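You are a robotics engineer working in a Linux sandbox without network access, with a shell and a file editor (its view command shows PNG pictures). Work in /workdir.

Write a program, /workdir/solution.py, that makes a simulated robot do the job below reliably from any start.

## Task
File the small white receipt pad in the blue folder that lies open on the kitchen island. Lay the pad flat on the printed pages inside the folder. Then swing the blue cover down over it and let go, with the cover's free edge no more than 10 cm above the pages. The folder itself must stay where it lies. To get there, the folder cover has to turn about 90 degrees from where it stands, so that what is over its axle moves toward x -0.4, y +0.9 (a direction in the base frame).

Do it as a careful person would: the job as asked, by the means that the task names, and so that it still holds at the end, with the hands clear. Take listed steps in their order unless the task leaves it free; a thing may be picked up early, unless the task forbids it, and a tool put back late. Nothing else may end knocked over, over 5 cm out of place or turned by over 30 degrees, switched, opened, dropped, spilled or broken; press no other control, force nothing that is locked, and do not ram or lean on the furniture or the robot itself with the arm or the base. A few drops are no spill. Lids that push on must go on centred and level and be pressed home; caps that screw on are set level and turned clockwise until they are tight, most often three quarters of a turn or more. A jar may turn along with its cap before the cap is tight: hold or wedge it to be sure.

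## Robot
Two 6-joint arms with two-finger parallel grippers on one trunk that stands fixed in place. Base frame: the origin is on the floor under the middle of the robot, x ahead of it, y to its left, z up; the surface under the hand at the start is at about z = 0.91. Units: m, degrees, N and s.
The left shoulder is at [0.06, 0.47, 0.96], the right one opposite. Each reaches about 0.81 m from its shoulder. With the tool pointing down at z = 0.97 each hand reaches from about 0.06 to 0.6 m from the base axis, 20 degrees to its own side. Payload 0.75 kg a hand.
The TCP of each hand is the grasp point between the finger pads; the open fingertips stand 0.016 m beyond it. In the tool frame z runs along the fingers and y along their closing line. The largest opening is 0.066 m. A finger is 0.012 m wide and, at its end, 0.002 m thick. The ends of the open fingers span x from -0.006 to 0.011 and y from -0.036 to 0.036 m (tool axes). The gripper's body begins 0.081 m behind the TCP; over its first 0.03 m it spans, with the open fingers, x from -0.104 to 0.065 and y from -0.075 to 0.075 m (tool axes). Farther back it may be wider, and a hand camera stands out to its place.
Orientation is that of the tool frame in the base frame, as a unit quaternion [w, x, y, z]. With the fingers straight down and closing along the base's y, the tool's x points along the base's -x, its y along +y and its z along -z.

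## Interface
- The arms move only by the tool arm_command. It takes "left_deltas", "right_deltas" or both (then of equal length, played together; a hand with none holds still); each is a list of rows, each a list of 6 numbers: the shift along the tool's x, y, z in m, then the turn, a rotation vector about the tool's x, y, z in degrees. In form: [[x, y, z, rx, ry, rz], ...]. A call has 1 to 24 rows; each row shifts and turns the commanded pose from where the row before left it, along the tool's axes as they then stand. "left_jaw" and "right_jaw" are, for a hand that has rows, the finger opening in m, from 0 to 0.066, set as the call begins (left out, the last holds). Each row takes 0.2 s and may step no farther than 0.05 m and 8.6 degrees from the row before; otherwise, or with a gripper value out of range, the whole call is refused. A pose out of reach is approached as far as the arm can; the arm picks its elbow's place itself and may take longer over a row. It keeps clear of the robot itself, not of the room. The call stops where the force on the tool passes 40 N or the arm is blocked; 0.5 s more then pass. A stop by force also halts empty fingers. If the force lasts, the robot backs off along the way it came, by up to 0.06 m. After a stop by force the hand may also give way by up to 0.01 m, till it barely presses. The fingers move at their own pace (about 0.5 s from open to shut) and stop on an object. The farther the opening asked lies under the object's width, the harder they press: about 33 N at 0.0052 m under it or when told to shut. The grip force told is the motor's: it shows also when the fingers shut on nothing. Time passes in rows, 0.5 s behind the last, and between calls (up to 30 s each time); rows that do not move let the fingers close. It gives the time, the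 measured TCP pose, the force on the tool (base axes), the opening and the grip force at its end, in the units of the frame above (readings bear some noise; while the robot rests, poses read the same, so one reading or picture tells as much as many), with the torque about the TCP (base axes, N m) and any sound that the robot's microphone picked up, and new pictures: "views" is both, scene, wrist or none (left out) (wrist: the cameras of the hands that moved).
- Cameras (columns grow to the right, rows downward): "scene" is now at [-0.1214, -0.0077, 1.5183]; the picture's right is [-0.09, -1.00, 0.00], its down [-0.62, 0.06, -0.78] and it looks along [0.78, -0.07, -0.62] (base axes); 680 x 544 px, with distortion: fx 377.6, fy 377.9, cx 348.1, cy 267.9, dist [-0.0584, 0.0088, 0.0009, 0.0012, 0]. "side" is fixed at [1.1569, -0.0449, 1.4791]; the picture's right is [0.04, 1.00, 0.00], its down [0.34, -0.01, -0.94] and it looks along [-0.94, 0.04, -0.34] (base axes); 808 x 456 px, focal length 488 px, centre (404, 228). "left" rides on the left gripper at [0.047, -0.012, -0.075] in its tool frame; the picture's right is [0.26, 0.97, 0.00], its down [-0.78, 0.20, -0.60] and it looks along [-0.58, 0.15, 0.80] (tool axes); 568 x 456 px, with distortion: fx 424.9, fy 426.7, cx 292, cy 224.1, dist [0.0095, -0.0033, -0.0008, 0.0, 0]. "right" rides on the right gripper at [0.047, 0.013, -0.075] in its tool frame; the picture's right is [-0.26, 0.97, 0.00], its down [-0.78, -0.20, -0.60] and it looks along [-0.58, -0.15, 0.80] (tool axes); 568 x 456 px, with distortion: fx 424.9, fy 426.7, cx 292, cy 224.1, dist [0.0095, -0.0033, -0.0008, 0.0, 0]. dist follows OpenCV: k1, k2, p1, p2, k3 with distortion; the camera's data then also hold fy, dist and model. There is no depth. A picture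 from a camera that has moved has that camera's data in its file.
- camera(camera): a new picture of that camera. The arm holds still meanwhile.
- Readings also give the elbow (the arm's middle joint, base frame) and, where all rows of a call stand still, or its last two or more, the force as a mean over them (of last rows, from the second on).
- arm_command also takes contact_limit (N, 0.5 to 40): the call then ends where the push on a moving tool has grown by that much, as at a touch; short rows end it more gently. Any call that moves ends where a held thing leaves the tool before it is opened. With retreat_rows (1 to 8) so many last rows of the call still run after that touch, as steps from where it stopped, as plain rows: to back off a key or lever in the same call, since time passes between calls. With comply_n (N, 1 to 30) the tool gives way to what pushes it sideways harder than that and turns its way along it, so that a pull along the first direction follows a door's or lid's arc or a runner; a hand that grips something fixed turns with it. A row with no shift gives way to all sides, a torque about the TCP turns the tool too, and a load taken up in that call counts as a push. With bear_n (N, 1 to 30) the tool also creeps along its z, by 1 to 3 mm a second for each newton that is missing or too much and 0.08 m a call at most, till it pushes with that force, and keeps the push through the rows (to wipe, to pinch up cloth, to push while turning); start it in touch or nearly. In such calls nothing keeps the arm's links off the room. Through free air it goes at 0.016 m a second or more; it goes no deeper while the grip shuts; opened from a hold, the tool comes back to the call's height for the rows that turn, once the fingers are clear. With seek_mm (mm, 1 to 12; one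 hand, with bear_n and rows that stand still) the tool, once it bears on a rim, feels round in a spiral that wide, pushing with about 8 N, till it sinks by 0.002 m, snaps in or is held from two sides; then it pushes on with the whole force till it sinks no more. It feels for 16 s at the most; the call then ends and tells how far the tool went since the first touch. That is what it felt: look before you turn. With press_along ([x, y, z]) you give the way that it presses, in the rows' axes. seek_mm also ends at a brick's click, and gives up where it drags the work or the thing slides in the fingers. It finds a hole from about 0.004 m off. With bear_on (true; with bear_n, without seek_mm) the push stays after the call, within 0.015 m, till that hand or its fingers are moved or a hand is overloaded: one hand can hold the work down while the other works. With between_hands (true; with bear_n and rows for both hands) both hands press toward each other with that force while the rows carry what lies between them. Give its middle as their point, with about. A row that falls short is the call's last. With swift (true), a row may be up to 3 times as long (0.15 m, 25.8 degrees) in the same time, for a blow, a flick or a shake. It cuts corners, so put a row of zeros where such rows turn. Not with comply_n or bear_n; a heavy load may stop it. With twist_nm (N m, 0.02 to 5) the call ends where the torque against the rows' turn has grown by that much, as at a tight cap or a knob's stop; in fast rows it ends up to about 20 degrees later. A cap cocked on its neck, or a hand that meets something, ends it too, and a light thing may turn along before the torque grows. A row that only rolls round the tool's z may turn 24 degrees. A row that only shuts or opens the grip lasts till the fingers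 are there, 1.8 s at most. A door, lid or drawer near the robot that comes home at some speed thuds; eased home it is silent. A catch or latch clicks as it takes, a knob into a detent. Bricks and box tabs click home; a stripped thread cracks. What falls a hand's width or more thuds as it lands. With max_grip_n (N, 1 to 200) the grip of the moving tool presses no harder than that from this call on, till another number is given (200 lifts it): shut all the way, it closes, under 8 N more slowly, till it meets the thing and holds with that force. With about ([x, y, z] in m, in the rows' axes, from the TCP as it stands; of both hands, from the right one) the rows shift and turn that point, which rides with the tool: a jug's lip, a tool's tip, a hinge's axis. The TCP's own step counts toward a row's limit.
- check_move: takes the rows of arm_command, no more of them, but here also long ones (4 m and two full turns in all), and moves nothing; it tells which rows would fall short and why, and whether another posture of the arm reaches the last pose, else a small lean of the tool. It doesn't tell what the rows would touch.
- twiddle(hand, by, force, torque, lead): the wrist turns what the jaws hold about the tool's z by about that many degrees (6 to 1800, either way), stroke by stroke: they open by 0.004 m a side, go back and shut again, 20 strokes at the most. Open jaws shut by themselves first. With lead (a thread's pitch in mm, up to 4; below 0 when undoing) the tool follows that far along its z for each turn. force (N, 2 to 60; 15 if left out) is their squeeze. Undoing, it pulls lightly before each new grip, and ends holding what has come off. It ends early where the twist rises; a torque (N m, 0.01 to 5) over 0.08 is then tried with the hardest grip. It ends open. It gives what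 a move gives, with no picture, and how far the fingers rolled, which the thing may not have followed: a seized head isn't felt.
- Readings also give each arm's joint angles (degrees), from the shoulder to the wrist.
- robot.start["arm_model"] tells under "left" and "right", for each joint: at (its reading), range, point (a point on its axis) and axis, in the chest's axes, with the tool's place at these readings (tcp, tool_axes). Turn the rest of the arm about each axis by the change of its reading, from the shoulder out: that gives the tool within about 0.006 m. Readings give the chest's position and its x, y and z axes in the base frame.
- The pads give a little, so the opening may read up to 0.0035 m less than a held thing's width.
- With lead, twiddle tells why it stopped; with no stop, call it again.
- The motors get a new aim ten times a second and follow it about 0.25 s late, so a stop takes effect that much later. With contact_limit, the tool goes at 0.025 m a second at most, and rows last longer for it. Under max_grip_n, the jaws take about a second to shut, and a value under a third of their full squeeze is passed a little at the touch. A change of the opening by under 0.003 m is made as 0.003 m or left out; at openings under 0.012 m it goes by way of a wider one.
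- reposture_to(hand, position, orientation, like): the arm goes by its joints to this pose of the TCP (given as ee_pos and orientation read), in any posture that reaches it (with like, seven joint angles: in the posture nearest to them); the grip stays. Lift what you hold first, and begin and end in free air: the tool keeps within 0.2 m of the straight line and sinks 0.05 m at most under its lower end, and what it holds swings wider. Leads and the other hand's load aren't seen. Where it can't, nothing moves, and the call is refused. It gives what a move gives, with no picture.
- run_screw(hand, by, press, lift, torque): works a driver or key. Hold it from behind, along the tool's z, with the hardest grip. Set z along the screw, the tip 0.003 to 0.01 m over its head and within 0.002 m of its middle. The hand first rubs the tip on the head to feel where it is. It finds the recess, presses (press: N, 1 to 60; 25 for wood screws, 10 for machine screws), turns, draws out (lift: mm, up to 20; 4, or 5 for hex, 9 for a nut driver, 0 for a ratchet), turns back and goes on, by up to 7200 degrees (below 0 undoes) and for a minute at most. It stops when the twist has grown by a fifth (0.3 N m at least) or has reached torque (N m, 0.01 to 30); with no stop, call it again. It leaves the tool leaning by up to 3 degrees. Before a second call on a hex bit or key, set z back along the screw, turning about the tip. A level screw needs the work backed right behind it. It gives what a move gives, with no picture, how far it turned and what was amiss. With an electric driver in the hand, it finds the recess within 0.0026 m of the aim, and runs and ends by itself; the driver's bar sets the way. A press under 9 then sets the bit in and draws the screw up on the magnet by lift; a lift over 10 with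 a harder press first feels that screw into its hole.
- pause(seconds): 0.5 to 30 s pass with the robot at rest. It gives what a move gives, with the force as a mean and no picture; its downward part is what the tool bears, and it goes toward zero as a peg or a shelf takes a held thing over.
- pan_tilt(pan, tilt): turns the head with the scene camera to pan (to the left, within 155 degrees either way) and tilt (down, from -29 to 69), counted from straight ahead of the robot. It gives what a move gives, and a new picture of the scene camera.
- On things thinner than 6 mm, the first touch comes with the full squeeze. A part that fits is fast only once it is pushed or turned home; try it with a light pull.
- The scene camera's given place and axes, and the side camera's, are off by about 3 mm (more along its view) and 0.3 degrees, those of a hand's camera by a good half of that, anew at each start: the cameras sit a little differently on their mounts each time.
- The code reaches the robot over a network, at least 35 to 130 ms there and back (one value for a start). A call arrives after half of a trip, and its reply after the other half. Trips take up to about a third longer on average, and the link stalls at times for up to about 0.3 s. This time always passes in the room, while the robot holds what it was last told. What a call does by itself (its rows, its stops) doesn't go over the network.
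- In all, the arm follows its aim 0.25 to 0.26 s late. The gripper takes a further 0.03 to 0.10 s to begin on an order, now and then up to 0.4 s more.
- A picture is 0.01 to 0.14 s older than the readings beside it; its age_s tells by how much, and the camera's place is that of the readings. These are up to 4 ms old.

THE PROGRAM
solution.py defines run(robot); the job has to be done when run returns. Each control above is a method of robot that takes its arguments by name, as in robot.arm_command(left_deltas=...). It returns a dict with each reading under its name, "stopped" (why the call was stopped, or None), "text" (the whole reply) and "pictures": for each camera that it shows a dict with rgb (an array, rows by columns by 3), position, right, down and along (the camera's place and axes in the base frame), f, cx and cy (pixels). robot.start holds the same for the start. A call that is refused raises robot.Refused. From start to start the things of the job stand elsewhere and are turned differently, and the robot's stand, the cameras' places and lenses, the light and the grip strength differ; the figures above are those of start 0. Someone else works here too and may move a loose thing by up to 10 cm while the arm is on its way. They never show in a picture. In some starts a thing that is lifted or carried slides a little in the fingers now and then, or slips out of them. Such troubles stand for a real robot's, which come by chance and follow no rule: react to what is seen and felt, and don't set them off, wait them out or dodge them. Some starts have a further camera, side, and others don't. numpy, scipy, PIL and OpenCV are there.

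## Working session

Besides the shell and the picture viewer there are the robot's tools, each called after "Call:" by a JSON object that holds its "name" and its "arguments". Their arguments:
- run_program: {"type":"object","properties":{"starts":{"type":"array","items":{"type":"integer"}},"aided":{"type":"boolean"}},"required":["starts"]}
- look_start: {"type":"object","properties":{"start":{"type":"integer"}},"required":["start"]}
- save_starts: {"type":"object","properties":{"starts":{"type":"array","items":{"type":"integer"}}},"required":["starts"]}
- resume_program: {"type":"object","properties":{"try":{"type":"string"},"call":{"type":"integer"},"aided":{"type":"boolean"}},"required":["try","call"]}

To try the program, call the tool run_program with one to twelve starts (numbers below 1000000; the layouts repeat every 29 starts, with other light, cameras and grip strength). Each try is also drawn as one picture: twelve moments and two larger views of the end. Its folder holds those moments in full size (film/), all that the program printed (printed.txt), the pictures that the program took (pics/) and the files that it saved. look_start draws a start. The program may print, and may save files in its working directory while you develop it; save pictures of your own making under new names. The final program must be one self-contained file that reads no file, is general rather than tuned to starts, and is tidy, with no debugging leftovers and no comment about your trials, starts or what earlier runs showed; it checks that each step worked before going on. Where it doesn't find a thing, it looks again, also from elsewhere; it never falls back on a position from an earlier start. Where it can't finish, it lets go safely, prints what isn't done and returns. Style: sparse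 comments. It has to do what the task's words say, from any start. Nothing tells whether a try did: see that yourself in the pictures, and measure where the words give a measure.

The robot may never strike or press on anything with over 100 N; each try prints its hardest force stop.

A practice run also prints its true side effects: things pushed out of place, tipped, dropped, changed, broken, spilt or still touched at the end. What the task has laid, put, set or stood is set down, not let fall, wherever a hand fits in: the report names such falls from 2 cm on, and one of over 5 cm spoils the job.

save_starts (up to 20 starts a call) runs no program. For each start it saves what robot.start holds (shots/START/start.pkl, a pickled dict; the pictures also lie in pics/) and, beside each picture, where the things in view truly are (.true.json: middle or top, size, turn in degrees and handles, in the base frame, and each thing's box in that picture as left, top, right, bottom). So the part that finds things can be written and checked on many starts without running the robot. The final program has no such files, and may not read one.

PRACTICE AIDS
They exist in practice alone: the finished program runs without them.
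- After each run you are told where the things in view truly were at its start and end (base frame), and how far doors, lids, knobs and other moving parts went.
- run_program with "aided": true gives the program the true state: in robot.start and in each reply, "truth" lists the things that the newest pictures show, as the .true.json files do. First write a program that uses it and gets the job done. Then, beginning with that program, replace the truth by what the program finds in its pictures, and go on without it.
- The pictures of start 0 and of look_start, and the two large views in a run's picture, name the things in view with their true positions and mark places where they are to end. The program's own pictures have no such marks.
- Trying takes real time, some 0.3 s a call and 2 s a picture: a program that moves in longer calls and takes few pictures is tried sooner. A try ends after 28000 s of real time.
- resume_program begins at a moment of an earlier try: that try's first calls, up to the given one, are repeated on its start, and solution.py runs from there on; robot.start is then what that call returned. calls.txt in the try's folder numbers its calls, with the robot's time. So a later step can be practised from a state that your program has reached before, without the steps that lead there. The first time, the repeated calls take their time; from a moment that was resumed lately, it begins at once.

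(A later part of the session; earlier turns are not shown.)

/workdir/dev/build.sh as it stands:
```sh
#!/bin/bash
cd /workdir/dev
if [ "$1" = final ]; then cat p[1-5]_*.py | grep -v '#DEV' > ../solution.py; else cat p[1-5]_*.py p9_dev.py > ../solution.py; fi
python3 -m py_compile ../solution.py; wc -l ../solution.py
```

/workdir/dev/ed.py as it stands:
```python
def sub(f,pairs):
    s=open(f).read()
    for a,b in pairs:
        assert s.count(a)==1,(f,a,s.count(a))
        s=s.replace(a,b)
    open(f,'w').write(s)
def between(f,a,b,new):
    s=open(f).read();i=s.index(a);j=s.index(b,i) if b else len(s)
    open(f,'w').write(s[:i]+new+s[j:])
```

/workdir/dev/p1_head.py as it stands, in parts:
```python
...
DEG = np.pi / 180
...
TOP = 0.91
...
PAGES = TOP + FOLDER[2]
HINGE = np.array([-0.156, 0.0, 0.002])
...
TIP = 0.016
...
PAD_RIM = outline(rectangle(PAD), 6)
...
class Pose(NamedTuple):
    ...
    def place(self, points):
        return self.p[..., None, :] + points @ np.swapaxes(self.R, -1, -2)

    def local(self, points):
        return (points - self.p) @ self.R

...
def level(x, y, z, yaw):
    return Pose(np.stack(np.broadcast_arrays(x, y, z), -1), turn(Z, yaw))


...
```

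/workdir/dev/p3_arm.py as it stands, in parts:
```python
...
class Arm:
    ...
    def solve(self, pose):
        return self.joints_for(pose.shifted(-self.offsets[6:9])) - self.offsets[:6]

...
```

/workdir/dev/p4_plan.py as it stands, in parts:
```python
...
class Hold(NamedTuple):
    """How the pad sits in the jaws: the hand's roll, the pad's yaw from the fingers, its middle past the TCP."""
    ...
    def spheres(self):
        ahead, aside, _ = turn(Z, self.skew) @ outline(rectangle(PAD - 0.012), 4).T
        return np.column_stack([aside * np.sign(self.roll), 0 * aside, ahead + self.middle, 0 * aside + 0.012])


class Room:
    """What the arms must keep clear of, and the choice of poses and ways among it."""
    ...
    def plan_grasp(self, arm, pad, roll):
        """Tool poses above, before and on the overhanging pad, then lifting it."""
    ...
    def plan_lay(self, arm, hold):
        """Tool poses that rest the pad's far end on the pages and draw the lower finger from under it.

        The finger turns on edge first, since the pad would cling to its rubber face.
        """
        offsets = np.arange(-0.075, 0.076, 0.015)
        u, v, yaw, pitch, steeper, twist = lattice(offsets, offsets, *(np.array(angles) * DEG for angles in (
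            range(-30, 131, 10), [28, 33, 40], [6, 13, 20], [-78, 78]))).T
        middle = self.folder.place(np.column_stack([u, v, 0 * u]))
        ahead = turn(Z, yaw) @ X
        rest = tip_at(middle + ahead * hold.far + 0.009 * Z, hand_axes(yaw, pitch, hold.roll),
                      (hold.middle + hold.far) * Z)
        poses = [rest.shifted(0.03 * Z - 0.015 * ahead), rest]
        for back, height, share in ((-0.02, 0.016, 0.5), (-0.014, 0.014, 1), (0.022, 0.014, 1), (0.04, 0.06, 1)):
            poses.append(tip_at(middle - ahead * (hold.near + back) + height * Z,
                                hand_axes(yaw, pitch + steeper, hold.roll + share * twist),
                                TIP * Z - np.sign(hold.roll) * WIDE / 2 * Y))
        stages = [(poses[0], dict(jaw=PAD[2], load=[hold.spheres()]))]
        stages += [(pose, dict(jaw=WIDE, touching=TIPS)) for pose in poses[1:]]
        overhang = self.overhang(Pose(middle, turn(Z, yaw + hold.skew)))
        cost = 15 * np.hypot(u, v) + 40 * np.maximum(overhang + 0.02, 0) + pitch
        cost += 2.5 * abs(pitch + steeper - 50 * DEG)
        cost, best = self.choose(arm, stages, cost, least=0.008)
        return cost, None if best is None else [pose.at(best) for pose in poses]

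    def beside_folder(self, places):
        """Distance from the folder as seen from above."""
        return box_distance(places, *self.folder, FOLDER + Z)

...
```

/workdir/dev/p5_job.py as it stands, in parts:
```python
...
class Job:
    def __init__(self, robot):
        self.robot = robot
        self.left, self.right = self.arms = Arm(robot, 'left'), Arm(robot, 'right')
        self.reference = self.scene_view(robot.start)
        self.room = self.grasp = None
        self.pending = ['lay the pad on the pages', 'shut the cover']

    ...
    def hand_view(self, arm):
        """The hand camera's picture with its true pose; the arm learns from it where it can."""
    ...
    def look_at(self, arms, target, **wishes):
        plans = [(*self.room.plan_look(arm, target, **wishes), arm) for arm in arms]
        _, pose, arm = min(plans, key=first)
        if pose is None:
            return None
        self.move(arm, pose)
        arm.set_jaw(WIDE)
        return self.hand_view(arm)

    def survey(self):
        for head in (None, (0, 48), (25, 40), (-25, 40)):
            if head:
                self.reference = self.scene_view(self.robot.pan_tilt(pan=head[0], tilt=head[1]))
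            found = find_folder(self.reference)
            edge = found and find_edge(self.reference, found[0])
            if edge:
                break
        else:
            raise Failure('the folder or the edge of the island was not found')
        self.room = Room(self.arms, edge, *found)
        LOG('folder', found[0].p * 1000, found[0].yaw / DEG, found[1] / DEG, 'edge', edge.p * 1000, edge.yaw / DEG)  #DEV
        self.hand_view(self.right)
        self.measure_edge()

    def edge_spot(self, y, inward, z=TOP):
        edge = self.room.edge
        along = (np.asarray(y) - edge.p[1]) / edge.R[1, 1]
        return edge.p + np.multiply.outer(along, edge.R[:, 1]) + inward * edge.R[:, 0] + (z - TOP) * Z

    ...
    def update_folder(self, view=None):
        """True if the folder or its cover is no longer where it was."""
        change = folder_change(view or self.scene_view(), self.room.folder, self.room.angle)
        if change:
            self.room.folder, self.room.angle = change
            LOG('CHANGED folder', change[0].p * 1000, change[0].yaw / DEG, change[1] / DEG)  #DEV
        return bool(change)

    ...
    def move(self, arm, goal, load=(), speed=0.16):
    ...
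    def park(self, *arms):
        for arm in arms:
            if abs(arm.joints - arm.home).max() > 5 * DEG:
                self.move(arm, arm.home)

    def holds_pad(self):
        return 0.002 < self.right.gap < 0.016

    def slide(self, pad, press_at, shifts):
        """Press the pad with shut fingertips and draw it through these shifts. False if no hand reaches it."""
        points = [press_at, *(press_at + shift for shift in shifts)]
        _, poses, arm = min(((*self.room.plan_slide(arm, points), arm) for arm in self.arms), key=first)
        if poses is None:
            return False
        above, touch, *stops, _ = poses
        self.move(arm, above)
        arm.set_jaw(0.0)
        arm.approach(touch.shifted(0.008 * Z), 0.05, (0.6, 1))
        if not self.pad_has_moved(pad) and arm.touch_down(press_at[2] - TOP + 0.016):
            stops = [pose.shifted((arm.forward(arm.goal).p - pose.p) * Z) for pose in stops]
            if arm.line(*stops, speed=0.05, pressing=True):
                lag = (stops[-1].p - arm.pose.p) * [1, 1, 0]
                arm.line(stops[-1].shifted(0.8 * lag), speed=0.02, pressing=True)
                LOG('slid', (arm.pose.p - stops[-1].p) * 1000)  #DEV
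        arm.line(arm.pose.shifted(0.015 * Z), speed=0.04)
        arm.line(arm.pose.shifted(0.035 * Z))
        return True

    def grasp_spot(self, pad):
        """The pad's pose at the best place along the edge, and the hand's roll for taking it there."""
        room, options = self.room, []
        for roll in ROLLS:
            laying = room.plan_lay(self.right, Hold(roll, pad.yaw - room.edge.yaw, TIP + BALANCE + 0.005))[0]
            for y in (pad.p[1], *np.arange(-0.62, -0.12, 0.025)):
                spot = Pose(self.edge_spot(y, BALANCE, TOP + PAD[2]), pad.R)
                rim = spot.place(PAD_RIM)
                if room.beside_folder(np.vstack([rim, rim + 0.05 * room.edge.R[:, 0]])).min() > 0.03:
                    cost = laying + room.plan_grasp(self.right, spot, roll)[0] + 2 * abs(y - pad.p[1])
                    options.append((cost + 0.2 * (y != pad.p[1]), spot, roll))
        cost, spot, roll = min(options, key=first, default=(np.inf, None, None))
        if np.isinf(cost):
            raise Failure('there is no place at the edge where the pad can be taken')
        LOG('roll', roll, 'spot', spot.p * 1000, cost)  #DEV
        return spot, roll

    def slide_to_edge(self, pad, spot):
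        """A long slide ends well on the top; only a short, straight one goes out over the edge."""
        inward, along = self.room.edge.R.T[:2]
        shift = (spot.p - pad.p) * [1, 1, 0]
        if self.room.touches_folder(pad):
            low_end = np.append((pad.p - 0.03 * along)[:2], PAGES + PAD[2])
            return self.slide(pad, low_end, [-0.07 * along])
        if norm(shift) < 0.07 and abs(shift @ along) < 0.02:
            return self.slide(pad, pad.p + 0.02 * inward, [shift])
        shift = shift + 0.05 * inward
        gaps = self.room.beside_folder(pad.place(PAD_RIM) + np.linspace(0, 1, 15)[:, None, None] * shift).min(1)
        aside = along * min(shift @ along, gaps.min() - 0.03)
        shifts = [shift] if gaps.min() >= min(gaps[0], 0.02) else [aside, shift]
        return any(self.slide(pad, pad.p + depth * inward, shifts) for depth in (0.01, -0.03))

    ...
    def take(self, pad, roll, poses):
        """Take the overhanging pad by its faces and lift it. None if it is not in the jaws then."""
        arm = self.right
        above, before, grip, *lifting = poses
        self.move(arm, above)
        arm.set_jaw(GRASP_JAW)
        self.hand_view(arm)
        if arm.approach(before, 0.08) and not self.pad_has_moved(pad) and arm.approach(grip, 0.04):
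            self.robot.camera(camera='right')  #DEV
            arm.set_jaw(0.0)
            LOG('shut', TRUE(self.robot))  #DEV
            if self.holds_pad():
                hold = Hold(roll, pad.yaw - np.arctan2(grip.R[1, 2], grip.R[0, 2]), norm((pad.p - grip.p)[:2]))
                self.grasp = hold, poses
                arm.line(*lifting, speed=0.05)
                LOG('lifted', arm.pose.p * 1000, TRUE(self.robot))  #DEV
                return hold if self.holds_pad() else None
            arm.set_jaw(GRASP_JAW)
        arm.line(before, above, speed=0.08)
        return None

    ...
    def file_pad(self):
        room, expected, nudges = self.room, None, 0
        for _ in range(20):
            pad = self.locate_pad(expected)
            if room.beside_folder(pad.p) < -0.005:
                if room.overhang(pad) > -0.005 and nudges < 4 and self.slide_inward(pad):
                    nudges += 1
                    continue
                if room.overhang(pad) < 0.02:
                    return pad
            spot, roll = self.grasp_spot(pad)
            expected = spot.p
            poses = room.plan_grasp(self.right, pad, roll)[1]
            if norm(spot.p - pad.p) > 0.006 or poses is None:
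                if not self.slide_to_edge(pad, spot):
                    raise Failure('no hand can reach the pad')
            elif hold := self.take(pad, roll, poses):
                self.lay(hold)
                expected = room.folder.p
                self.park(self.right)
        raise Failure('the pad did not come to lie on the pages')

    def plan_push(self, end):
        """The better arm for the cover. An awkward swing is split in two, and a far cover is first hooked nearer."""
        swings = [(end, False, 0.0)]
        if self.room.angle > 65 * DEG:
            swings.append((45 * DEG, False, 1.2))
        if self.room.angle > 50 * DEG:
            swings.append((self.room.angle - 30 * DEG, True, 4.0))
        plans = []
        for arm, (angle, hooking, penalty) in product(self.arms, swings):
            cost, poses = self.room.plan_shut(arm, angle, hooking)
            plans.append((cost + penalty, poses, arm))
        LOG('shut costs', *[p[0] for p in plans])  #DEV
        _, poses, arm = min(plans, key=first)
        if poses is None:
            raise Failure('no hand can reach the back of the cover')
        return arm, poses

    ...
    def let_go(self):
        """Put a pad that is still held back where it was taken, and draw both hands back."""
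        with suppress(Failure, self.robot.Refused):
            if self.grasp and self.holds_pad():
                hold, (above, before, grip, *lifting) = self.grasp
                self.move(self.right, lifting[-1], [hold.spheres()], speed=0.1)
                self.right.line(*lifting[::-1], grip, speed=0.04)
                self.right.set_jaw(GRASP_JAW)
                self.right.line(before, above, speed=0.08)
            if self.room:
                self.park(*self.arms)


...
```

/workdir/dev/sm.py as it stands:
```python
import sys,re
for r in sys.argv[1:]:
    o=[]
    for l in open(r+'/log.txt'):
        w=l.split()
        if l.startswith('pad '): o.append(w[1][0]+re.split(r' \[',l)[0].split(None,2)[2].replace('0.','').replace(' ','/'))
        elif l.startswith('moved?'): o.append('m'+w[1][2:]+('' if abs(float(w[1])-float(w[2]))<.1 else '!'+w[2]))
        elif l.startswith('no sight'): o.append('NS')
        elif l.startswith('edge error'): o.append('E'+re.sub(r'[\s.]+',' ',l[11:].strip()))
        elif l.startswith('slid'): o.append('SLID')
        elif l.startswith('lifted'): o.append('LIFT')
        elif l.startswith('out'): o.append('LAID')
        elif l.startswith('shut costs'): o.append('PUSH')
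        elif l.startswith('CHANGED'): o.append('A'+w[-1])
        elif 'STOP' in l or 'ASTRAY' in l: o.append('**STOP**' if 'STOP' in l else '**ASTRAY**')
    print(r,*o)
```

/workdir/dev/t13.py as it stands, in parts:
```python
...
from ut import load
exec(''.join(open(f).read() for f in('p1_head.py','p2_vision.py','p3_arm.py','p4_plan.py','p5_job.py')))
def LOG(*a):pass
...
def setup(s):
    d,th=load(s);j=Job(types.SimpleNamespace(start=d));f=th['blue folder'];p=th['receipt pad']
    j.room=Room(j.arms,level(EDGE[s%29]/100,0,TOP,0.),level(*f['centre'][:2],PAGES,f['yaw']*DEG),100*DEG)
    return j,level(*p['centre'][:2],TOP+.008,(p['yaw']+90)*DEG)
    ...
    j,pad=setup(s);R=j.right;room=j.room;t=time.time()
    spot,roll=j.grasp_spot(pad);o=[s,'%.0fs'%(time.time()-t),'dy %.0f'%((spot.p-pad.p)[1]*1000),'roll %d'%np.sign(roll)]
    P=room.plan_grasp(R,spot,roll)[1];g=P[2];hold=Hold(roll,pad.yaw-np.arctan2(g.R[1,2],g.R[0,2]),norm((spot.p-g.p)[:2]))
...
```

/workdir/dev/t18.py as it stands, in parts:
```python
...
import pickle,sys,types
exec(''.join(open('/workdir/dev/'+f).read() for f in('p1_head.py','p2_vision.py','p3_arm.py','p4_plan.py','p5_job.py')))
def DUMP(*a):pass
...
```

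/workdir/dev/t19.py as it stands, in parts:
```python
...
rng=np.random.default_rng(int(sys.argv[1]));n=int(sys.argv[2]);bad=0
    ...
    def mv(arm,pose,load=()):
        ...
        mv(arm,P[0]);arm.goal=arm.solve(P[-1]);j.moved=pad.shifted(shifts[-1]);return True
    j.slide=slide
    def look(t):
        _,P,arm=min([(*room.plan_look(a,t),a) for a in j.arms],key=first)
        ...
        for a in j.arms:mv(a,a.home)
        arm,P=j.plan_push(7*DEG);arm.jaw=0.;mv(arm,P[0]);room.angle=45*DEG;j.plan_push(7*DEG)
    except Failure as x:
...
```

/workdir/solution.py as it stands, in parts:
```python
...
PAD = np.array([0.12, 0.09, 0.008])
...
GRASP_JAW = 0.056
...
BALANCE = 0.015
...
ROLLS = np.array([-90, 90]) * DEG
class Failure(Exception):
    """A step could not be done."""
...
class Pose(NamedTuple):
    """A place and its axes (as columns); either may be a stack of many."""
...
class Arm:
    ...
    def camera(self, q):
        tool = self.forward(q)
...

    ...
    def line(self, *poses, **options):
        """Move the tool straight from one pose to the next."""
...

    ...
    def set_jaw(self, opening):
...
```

```bash
cd /workdir/runs; python3 ../dev/sm.py 033_*; grep -h "^hook" 033_start1[68]/log.txt; sed -n '/shut costs/,$p' 033_start16/log.txt | grep "^    \." | cut -c1-110 | tail -22
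```

```text
033_start16 E[3 ] E[-2 3 ] PUSH PUSH A60.97 PUSH A20.80 PUSH A3.09
033_start18 E[3 ] E[4 ] PUSH A58.11 PUSH PUSH A20.92 PUSH A3.83
033_start24 E[-6 ] E[-5 ] PUSH PUSH A63.22 PUSH A25.04 PUSH A7.14
033_start4 E[5 ] E[-2 5 ] PUSH PUSH A61.56 PUSH A24.54 PUSH A3.00
hook left 3.74 0.46 0.49
hook right 10.79 0.30 -0.12
hook left 3.41 0.49 0.49
hook right 6.51 0.28 0.42
hook left 3.27 0.47 0.47
hook right 4.01 0.44 0.43
hook left 4.77 0.41 0.38
hook right 4.18 0.49 0.48
hook left 3.52 0.41 0.48
hook right 4.35 0.43 0.40
hook left 4.29 0.41 0.40
hook right 4.17 0.45 0.43
    . 26.90 l [ 361  441 1080] err [-1  0 -1] lag 3 F 8 gap 66.00  
    . 30.70 l [ 359  442 1080] err [-1  1 -1] lag 3 F 8 gap 0.00  
    . 34.90 l [ 572  301 1154] err [-2  0 -2] lag 5 F 20 gap 0.00  
    . 39.40 l [ 416  285 1148] err [ 3  1 -4] lag 12 F 15 gap 0.00  
    . 41.00 l [ 441  288 1161] err [-1  0  0] lag 3 F 13 gap 0.00  
    . 46.10 l [ 299  469 1155] err [ 1 -1 -2] lag 8 F 9 gap 0.00  
    . 52.50 l [ 408  184 1216] err [-2  0 -2] lag 5 F 19 gap 0.00  
    . 57.20 l [ 253  158 1085] err [ 1  0 -3] lag 1 F 6 gap 0.00  
    . 58.90 l [ 273  161 1115] err [ 0 -1 -5] lag 13 F 7 gap 0.00  
    . 64.50 l [ 299  470 1155] err [ 2 -1 -2] lag 8 F 10 gap 0.00  
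    . 69.10 l [ 263  168 1104] err [ 1  1 -2] lag 3 F 18 gap 0.00  
    . 72.30 l [224 164 979] err [ 1  2 -2] lag 2 F 7 gap 0.00  
    . 73.80 l [ 226  162 1000] err [ 1 -1 -6] lag 14 F 9 gap 0.00  
    . 77.50 l [ 299  469 1154] err [ 1 -1 -3] lag 9 F 9 gap 0.00  
```

```bash
cd /workdir/dev; python3 - <<'E'
from ed import *
sub('p5_job.py',[('''        if self.room.angle > 50 * DEG:
            swings.append((self.room.angle - 30 * DEG, True, 4.0))''','''        if self.room.angle > 45 * DEG:
            swings.append((max(self.room.angle - 30 * DEG, 30 * DEG), True, 4.0))''')])
s=open('t19.py').read()
a=s.index('    de=rng');b=s.index('    pad=p;')
s=s[:a]+'''    e=rng.choice([.22,.27,.32,.37,.42,.47],p=[.22,.22,.21,.21,.09,.05]);room.edge=level(e,0,TOP,0.);fy=np.clip(rng.normal(.07,.07),-.14,.2)
    room.folder=level(e+rng.uniform(.095,.18),fy,PAGES,(rng.choice([-90,90,0,180])+rng.uniform(-24,24))*DEG)
    while True:
        p=level(e+rng.uniform(.06,.24),np.clip(fy-rng.uniform(.24,.45),-.4,-.15)+rng.uniform(-.05,.05),TOP+.008,rng.uniform(0,np.pi))
        if room.beside_folder(p.place(PAD_RIM)).min()>.015:break
'''+s[b:]
s=s.replace("arm,P=j.plan_push(7*DEG);arm.jaw=0.;mv(arm,P[0]);room.angle=45*DEG;j.plan_push(7*DEG)","""while room.angle>20*DEG:
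            arm,P=j.plan_push(7*DEG);arm.jaw=0.;mv(arm,P[0]);l=room.folder.local(P[-1].p+TIP*P[-1].R[:,2])-HINGE
            room.angle=np.arctan2(l[2],l[0])-2*DEG;arm.goal=arm.solve(P[-3]);mv(arm,arm.home)""")
open('t24.py','w').write(s)
E
./build.sh final
export OMP_NUM_THREADS=1 OPENBLAS_NUM_THREADS=1; (timeout 560 python3 t24.py 1 60 > /tmp/a.txt 2>&1 &  timeout 560 python3 t24.py 2 60 > /tmp/b.txt 2>&1; wait); cat /tmp/a.txt /tmp/b.txt
```

```text
1201 ../solution.py
48 19 spot there is no place at the edge where the pad can be taken edge 0.47 folder [0.617 0.109] 70 pad [ 0.568 -0.316] 156
bad 1 of 60
26 26 shut no hand can reach the back of the cover edge 0.32 folder [0.497 0.165] 168 pad [ 0.335 -0.193] 12
33 4 shut no hand can reach the back of the cover edge 0.42 folder [0.595 0.121] 161 pad [ 0.435 -0.191] 62
39 10 shut no hand can reach the back of the cover edge 0.37 folder [0.541 0.028] 172 pad [ 0.385 -0.404] 157
43 14 shut no hand can reach the back of the cover edge 0.37 folder [0.543 0.074] 168 pad [ 0.385 -0.384] 40
47 18 shut no hand can reach the back of the cover edge 0.37 folder [0.524 0.191] 161 pad [ 0.385 -0.252] 35
56 27 spot there is no place at the edge where the pad can be taken edge 0.42 folder [0.594 0.2  ] 20 pad [ 0.573 -0.143] 1
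bad 6 of 60
```

```bash
cd /workdir/dev; cp ../solution.py keep_034_hook_final.py; python3 - <<'E'
from ed import *
sub('p4_plan.py',[("""        middle = self.folder.place(np.column_stack([u, v, 0 * u]))
""","""        yaw = -yaw * np.sign(arm.shoulder[1])
        middle = self.folder.place(np.column_stack([u, v, 0 * u]))
""")])
between('p5_job.py','    def grasp_spot(self, pad):','    def slide_to_edge','''    def grasp_spot(self, pad):
        """The arm that is to carry the pad, the pad's pose at the best place along the edge, and the hand's roll."""
        room, options = self.room, []
        for arm in (self.right, self.left):
            self.make_way(arm)
            for roll in ROLLS:
                laying = room.plan_lay(arm, Hold(roll, pad.yaw - room.edge.yaw, TIP + BALANCE + 0.005))[0]
                for y in (pad.p[1], *np.arange(-0.62, 0.02, 0.025)):
                    spot = Pose(self.edge_spot(y, BALANCE, TOP + PAD[2]), pad.R)
                    rim = spot.place(PAD_RIM)
                    if room.beside_folder(np.vstack([rim, rim + 0.05 * room.edge.R[:, 0]])).min() > 0.03:
                        cost = laying + room.plan_grasp(arm, spot, roll)[0] + 2 * abs(y - pad.p[1])
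                        options.append((cost + 0.2 * (y != pad.p[1]), spot, roll))
            cost, spot, roll = min(options, key=first, default=(np.inf, None, None))
            if np.isfinite(cost):
                LOG('carrier', arm.name, 'roll', roll, 'spot', spot.p * 1000, cost)  #DEV
                return arm, spot, roll
        raise Failure('no hand can take the pad at the edge and reach the pages')

''')
sub('p5_job.py',[
("        self.room = self.grasp = None\n","        self.room = self.carrier = self.grasp = None\n"),
("""    def holds_pad(self):
        return 0.002 < self.right.gap < 0.016
""","""    def make_way(self, arm):
        self.park(*(other for other in self.arms if other is not arm))

    def holds_pad(self):
        return 0.002 < self.carrier.gap < 0.016
"""),
("""    def survey(self):""","""    def calibrate(self, arm):
        \"\"\"Let an arm that has not yet been used learn its offsets.\"\"\"
        if not arm.sightings:
            self.hand_view(arm)
            self.look_at([arm], self.edge_spot(0.45, 0.14), heading=Y)

    def survey(self):"""),
("""        arm = self.right
        above, before, grip, *lifting = poses
""","""        arm = self.carrier
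        above, before, grip, *lifting = poses
"""),
("self.robot.camera(camera='right')  #DEV","self.robot.camera(camera=arm.name)  #DEV"),
("""        arm = self.right
        self.update_folder()""","""        arm = self.carrier
        self.update_folder()"""),
("""            spot, roll = self.grasp_spot(pad)
            expected = spot.p
            poses = room.plan_grasp(self.right, pad, roll)[1]
""","""            self.carrier, spot, roll = self.grasp_spot(pad)
            self.calibrate(self.carrier)
            expected = spot.p
            poses = room.plan_grasp(self.carrier, pad, roll)[1]
"""),
("self.park(self.right)","self.park(self.carrier)"),
("""                self.hand_view(arm)
                self.look_at([arm], self.edge_spot(0.45, 0.14), heading=Y)
                arm, poses = self.plan_push(end)
            self.park(*(other for other in self.arms if other is not arm))
""","""                self.calibrate(arm)
                arm, poses = self.plan_push(end)
            self.make_way(arm)
"""),
("""                self.move(self.right, lifting[-1], [hold.spheres()], speed=0.1)
                self.right.line(*lifting[::-1], grip, speed=0.04)
                self.right.set_jaw(GRASP_JAW)
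                self.right.line(before, above, speed=0.08)
""","""                self.move(self.carrier, lifting[-1], [hold.spheres()], speed=0.1)
                self.carrier.line(*lifting[::-1], grip, speed=0.04)
                self.carrier.set_jaw(GRASP_JAW)
                self.carrier.line(before, above, speed=0.08)
""")])
s=open('t24.py').read()
s=s.replace("spot,roll=j.grasp_spot(pad)","R,spot,roll=j.grasp_spot(pad)").replace("    j.slide=slide\n","    j.slide=slide;j.move=lambda a,g,load=(),speed=0:mv(a,g,load)\n")
open('t24.py','w').write(s)
E
cat > x_left.py <<'E'

_pl = Room.plan_lay
Room.plan_lay = lambda self, arm, hold: (np.inf, None) if arm.name == 'right' else _pl(self, arm, hold)
E
cat > t25.py <<'E'
from t13 import *
def mk(j):
    def mv(a,g,load=(),speed=0):a.goal=g
    j.move=mv
for e,x,y,yaw in ((.47,.617,.109,70),(.42,.594,.2,20),(.47,.62,.2,0),(.47,.6,.18,-90),(.47,.6,.18,90),(.42,.55,.18,90),(.42,.55,.18,110),(.47,.6,.1,110),(.47,.64,.19,-70)):
    j,p=setup(7);mk(j);room=j.room;room.edge=level(e,0,TOP,0.);room.folder=level(x,y,PAGES,yaw*DEG);p=level(e+.1,-.25,TOP+.008,.5);t=time.time()
    try:a,s,r=j.grasp_spot(p);print(e,x,y,yaw,a.name,s.p,r,'%.0fs'%(time.time()-t))
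    except Failure:print(e,x,y,yaw,'FAIL')
exec(open('x_left.py').read())
for k in (7,14,16,19,24,4,22):
    j,p=setup(k);mk(j)
    try:a,s,r=j.grasp_spot(p);print(k,a.name,s.p,r)
    except Failure:print(k,'FAIL')
E
python3 t25.py; grep -n "self.right" p5_job.py; ./build.sh; cat x_left.py >> ../solution.py
```

```text
0.47 0.617 0.109 70 right [ 0.485 -0.25   0.918] -1.5707963267948966 1s
0.42 0.594 0.2 20 left [ 0.435 -0.07   0.918] -1.5707963267948966 1s
0.47 0.62 0.2 0 left [ 0.485 -0.02   0.918] -1.5707963267948966 1s
0.47 0.6 0.18 -90 right [ 0.485 -0.25   0.918] 1.5707963267948966 1s
0.47 0.6 0.18 90 left [ 0.485 -0.07   0.918] 1.5707963267948966 1s
0.42 0.55 0.18 90 right [ 0.435 -0.25   0.918] -1.5707963267948966 1s
0.42 0.55 0.18 110 right [ 0.435 -0.25   0.918] -1.5707963267948966 1s
0.47 0.6 0.1 110 right [ 0.485 -0.25   0.918] -1.5707963267948966 1s
0.47 0.64 0.19 -70 right [ 0.485 -0.25   0.918] -1.5707963267948966 1s
7 left [ 0.485 -0.045  0.918] -1.5707963267948966
14 left [ 0.285 -0.095  0.918] 1.5707963267948966
16 left [ 0.235 -0.145  0.918] 1.5707963267948966
19 left [ 0.335 -0.07   0.918] 1.5707963267948966
24 left [ 0.385 -0.17   0.918] 1.5707963267948966
4 left [ 0.385 -0.17   0.918] 1.5707963267948966
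22 FAIL
10:        self.left, self.right = self.arms = Arm(robot, 'left'), Arm(robot, 'right')
75:        self.hand_view(self.right)
89:            view = self.look_at([self.right], self.edge_spot(y, inward + 0.01),
210:        for arm in (self.right, self.left):
1263 ../solution.py
```

```bash
cd /workdir/dev; python3 - <<'E'
from ed import *
sub('p5_job.py',[("""        above, touch, *stops, _ = poses
""","""        above, touch, *stops, _ = poses
        self.calibrate(arm)
""")])
E
./build.sh; cat x_left.py >> ../solution.py
```

```text
1264 ../solution.py
```

Call:
{"name": "run_program", "arguments": {"starts": [7,24,4,19], "aided": true}}

```text
start 7: the program ran to its end; ended at 240 s after 130 calls; force stops 0; side effects: none; picture: runs/034_start7/film.png
truly, at the start (base frame, m): receipt pad middle [0.549, -0.232, 0.914], turned -126.0 degrees; blue folder middle [0.589, 0.176, 0.923], turned 2.0 degrees; folder cover middle [0.405, 0.17, 1.092], turned to 100.0 degrees (shut 0.0, open 170.0)
truly, at the end (base frame, m): receipt pad middle [0.582, 0.162, 0.94], turned 153.0 degrees; blue folder middle [0.589, 0.176, 0.923], turned 2.0 degrees; folder cover middle [0.588, 0.176, 0.959], turned to 7.5 degrees (shut 0.0, open 170.0)
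truly, parts that move: folder cover turns from 0 (shut) to 170 (open) degrees: 100 at the start, 7.5 to 100 on the way, 7.5 at the end; island tool top drawer slides from 0 (shut) to 368 (open) mm: 0 at the start, 0 to 0 on the way, 0 at the end; island pill drawer slides from 0 (shut) to 368 (open) mm: 0 at the start, 0 to 0 on the way, 0 at the end; Monday lid turns from 0 (shut) to 125 (open) degrees: -0 at the start, -0 to -0 on the way, -0 at the end; Tuesday lid turns from 0 (shut) to 125 (open) degrees: -0 at the start, -0 to -0 on the way, -0 at the end; Wednesday lid turns from 0 (shut) to 125 (open) degrees: -0 at the start, -0 to -0 on the way, -0 at the end; Thursday lid turns from 0 (shut) to 125 (open) degrees: -0 at the start, -0 to -0 on the way, -0 at the end; island preserves drawer slides from 0 (shut) to 368 (open) mm: 0 at the start, 0 to 0 on the way, 0 at the end
Done: the pad is filed, and the free edge of the cover is 4 cm above the pages.

start 24: the program ran to its end; ended at 255 s after 146 calls; force stops 0; side effects: none; picture: runs/034_start24/film.png
truly, at the start (base frame, m): receipt pad middle [0.525, -0.236, 0.914], turned -25.0 degrees; blue folder middle [0.515, 0.071, 0.923], turned 1.0 degrees; folder cover middle [0.331, 0.068, 1.092], turned to 100.0 degrees (shut 0.0, open 170.0)
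truly, at the end (base frame, m): receipt pad middle [0.522, 0.049, 0.94], turned -73.0 degrees; blue folder middle [0.515, 0.071, 0.923], turned 1.0 degrees; folder cover middle [0.514, 0.071, 0.959], turned to 7.6 degrees (shut 0.0, open 170.0)
truly, parts that move: folder cover turns from 0 (shut) to 170 (open) degrees: 100 at the start, 7.6 to 100 on the way, 7.6 at the end; island tool top drawer slides from 0 (shut) to 368 (open) mm: 0 at the start, 0 to 0 on the way, 0 at the end; island pill drawer slides from 0 (shut) to 368 (open) mm: 0 at the start, 0 to 0 on the way, 0 at the end; Sunday lid turns from 0 (shut) to 125 (open) degrees: -0 at the start, -0 to -0 on the way, -0 at the end; Saturday lid turns from 0 (shut) to 125 (open) degrees: -0 at the start, -0 to -0 on the way, -0 at the end; Monday lid turns from 0 (shut) to 125 (open) degrees: -0 at the start, -0 to -0 on the way, -0 at the end; Tuesday lid turns from 0 (shut) to 125 (open) degrees: -0 at the start, -0 to -0 on the way, -0 at the end; Wednesday lid turns from 0 (shut) to 125 (open) degrees: -0 at the start, -0 to -0 on the way, -0 at the end
Done: the pad is filed, and the free edge of the cover is 4 cm above the pages.

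start 4: the program ran to its end; ended at 236 s after 136 calls; force stops 0; side effects: none; picture: runs/034_start4/film.png
truly, at the start (base frame, m): receipt pad middle [0.47, -0.214, 0.914], turned -86.0 degrees; blue folder middle [0.484, 0.101, 0.923], turned -69.0 degrees; folder cover middle [0.418, 0.272, 1.092], turned to 100.0 degrees (shut 0.0, open 170.0)
truly, at the end (base frame, m): receipt pad middle [0.495, 0.112, 0.94], turned -51.0 degrees; blue folder middle [0.484, 0.101, 0.923], turned -69.0 degrees; folder cover middle [0.484, 0.102, 0.956], turned to 6.3 degrees (shut 0.0, open 170.0)
truly, parts that move: folder cover turns from 0 (shut) to 170 (open) degrees: 100 at the start, 6.3 to 100 on the way, 6.3 at the end; island tool top drawer slides from 0 (shut) to 368 (open) mm: 0 at the start, 0 to 0 on the way, 0 at the end; island pill drawer slides from 0 (shut) to 368 (open) mm: 0 at the start, 0 to 0 on the way, 0 at the end; Monday lid turns from 0 (shut) to 125 (open) degrees: -0 at the start, -0 to -0 on the way, -0 at the end; Tuesday lid turns from 0 (shut) to 125 (open) degrees: -0 at the start, -0 to -0 on the way, -0 at the end; Wednesday lid turns from 0 (shut) to 125 (open) degrees: -0 at the start, -0 to -0 on the way, -0 at the end; island preserves drawer slides from 0 (shut) to 368 (open) mm: 0 at the start, 0 to 0 on the way, 0 at the end; Thursday lid turns from 0 (shut) to 125 (open) degrees: -0 at the start, -0 to -0 on the way, -0 at the end
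Done: the pad is filed, and the free edge of the cover is 3 cm above the pages.

start 19: the program ran to its end; ended at 246 s after 136 calls; force stops 0; side effects: none; picture: runs/034_start19/film.png
truly, at the start (base frame, m): receipt pad middle [0.513, -0.261, 0.914], turned -86.0 degrees; blue folder middle [0.462, 0.165, 0.923], turned -89.0 degrees; folder cover middle [0.458, 0.349, 1.092], turned to 100.0 degrees (shut 0.0, open 170.0); chestnut middle [0.668, -0.423, 0.924], turned -90.0 degrees; hickory nut middle [0.667, -0.378, 0.924], turned -90.0 degrees; blood orange half middle [0.67, 0.577, 0.939], turned -90.0 degrees
truly, at the end (base frame, m): receipt pad middle [0.478, 0.176, 0.94], turned -55.0 degrees; blue folder middle [0.462, 0.165, 0.923], turned -89.0 degrees; folder cover middle [0.462, 0.167, 0.963], turned to 9.0 degrees (shut 0.0, open 170.0); chestnut middle [0.668, -0.423, 0.924], turned -90.0 degrees; blood orange half middle [0.67, 0.577, 0.939], turned -90.0 degrees; hickory nut middle [0.667, -0.378, 0.924], turned -90.0 degrees
truly, parts that move: folder cover turns from 0 (shut) to 170 (open) degrees: 100 at the start, 9 to 100 on the way, 9 at the end; island tool top drawer slides from 0 (shut) to 368 (open) mm: 0 at the start, 0 to 0 on the way, 0 at the end; island pill drawer slides from 0 (shut) to 368 (open) mm: 0 at the start, 0 to 0 on the way, 0 at the end; Sunday lid turns from 0 (shut) to 125 (open) degrees: -0 at the start, -0 to -0 on the way, -0 at the end; Saturday lid turns from 0 (shut) to 125 (open) degrees: -0 at the start, -0 to -0 on the way, -0 at the end; nutcracker lever turns from 0 (shut) to 80 (open) degrees: -0 at the start, -0 to -0 on the way, -0 at the end; Monday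 lid turns from 0 (shut) to 125 (open) degrees: -0 at the start, -0 to -0 on the way, -0 at the end; Tuesday lid turns from 0 (shut) to 125 (open) degrees: -0 at the start, -0 to -0 on the way, -0 at the end
Done: the pad is filed, and the free edge of the cover is 5 cm above the pages.
```

```bash
cd /workdir/runs; python3 ../dev/sm.py 034_*; grep -h "^carrier\|^shut T\|^lifted\|^carried\|^rest\|^out" 034_*/log.txt | cut -c1-150
```

```text
034_start19 E[3 ] E[3 ] s79 h74 m32!-0.03 s57 h74 m52 SLID s63 h69 m62 SLID s60 h55 m65 LIFT LAID s20/72 NS h11/81 PUSH A9.81
034_start24 E[-6 ] E[-5 ] s76 h68 m64 SLID s73 h63 m62 SLID s72 h62 m66 SLID s59 h57 m64 LIFT LAID s24/13 NS h16/81 s24/12 NS h18/81 PUSH A6.94
034_start4 E[5 ] E[-2 5 ] s69 h71 m53!-0.03 s66 h70 m52 SLID s70 h67 m62 SLID s63 h62 m56 LIFT LAID s18/66 h15/76 PUSH A6.21
034_start7 E[5 ] E[-2 6 ] s66 h69 m39 SLID s48 NS h74 s45 h75 m35 SLID s52 h66 m55 LIFT LAID s30/16 NS h12/70 s28/15 NS h11/74 PUSH A7.63
carrier left roll 1.57 spot [343.2 -70.1 918. ] 2.50
carrier left roll 1.57 spot [343.2 -70.1 918. ] 2.58
carrier left roll 1.57 spot [343.1 -75.4 918. ] 1.98
carrier left roll 1.57 spot [343.1 -75.8 918. ] 1.99
shut TRUE [0.337, -0.082, 0.921] yaw -86.0 tilt 7 z [0.91, 0.932]
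lifted [340.  -75.6 975.5] TRUE [0.376, -0.081, 0.965] yaw -87.0 tilt 13 z [0.946, 0.984]
carried [ 432.7  146.1 1015.9] TRUE [0.462, 0.163, 0.994] yaw -57.0 tilt 27 z [0.96, 1.027]
rest [445.4 155.7 994.4] TRUE [0.474, 0.173, 0.971] yaw -56.0 tilt 28 z [0.937, 1.005]
out TRUE [0.478, 0.176, 0.94] yaw -55.0 tilt 0 z [0.936, 0.944]
carrier left roll 1.57 spot [ 391. -170.  918.] 3.63
carrier left roll 1.57 spot [ 391. -145.  918.] 3.68
carrier left roll 1.57 spot [ 391.  -147.4  918. ] 3.40
carrier left roll 1.57 spot [ 391.  -144.8  918. ] 3.43
shut TRUE [0.386, -0.148, 0.916] yaw -25.0 tilt 2 z [0.91, 0.921]
lifted [ 393.  -145.2  970.2] TRUE [0.422, -0.162, 0.964] yaw -25.0 tilt 8 z [0.953, 0.974]
carried [ 510.   103.3 1029.1] TRUE [0.511, 0.073, 1.005] yaw -78.0 tilt 41 z [0.969, 1.042]
rest [ 516.4   88.5 1001.8] TRUE [0.517, 0.058, 0.978] yaw -78.0 tilt 41 z [0.942, 1.015]
out TRUE [0.522, 0.049, 0.94] yaw -73.0 tilt 0 z [0.936, 0.944]
carrier left roll 1.57 spot [ 394.6 -170.   918. ] 3.03
carrier left roll 1.57 spot [ 394.6 -170.   918. ] 3.12
carrier left roll 1.57 spot [ 394.6 -168.5  918. ] 2.65
carrier left roll 1.57 spot [ 394.6 -171.5  918. ] 2.72
shut TRUE [0.385, -0.172, 0.916] yaw -88.0 tilt 2 z [0.91, 0.922]
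lifted [ 388.4 -168.4  976.6] TRUE [0.423, -0.185, 0.969] yaw -89.0 tilt 8 z [0.955, 0.983]
carried [ 445.9   85.6 1022.3] TRUE [0.477, 0.099, 1.001] yaw -51.0 tilt 28 z [0.963, 1.038]
rest [ 459.9   91.2 1001.4] TRUE [0.491, 0.104, 0.979] yaw -51.0 tilt 28 z [0.942, 1.017]
out TRUE [0.495, 0.112, 0.94] yaw -51.0 tilt 0 z [0.936, 0.944]
carrier left roll -1.57 spot [487.5 -45.2 918. ] 2.72
carrier left roll -1.57 spot [487.3 -54.8 918. ] 2.11
carrier left roll -1.57 spot [487.3 -58.8 918. ] 2.14
shut TRUE [0.492, -0.057, 0.918] yaw -126.0 tilt 3 z [0.91, 0.927]
lifted [473.7 -57.7 975.1] TRUE [0.532, -0.055, 0.967] yaw -126.0 tilt 7 z [0.954, 0.981]
carried [ 583.6  224.6 1036. ] TRUE [0.584, 0.178, 1.006] yaw 151.0 tilt 29 z [0.967, 1.046]
rest [ 590.4  208.2 1012.8] TRUE [0.591, 0.162, 0.983] yaw 152.0 tilt 29 z [0.944, 1.023]
out TRUE [0.582, 0.162, 0.94] yaw 153.0 tilt 0 z [0.936, 0.944]
```

```bash
cd /workdir/dev; ./build.sh; python3 -c "print([290+k for k in (1,2,4,6,7,8,11,17,21,24,27,28)])"
```

```text
1264 ../solution.py
[291, 292, 294, 296, 297, 298, 301, 307, 311, 314, 317, 318]
```

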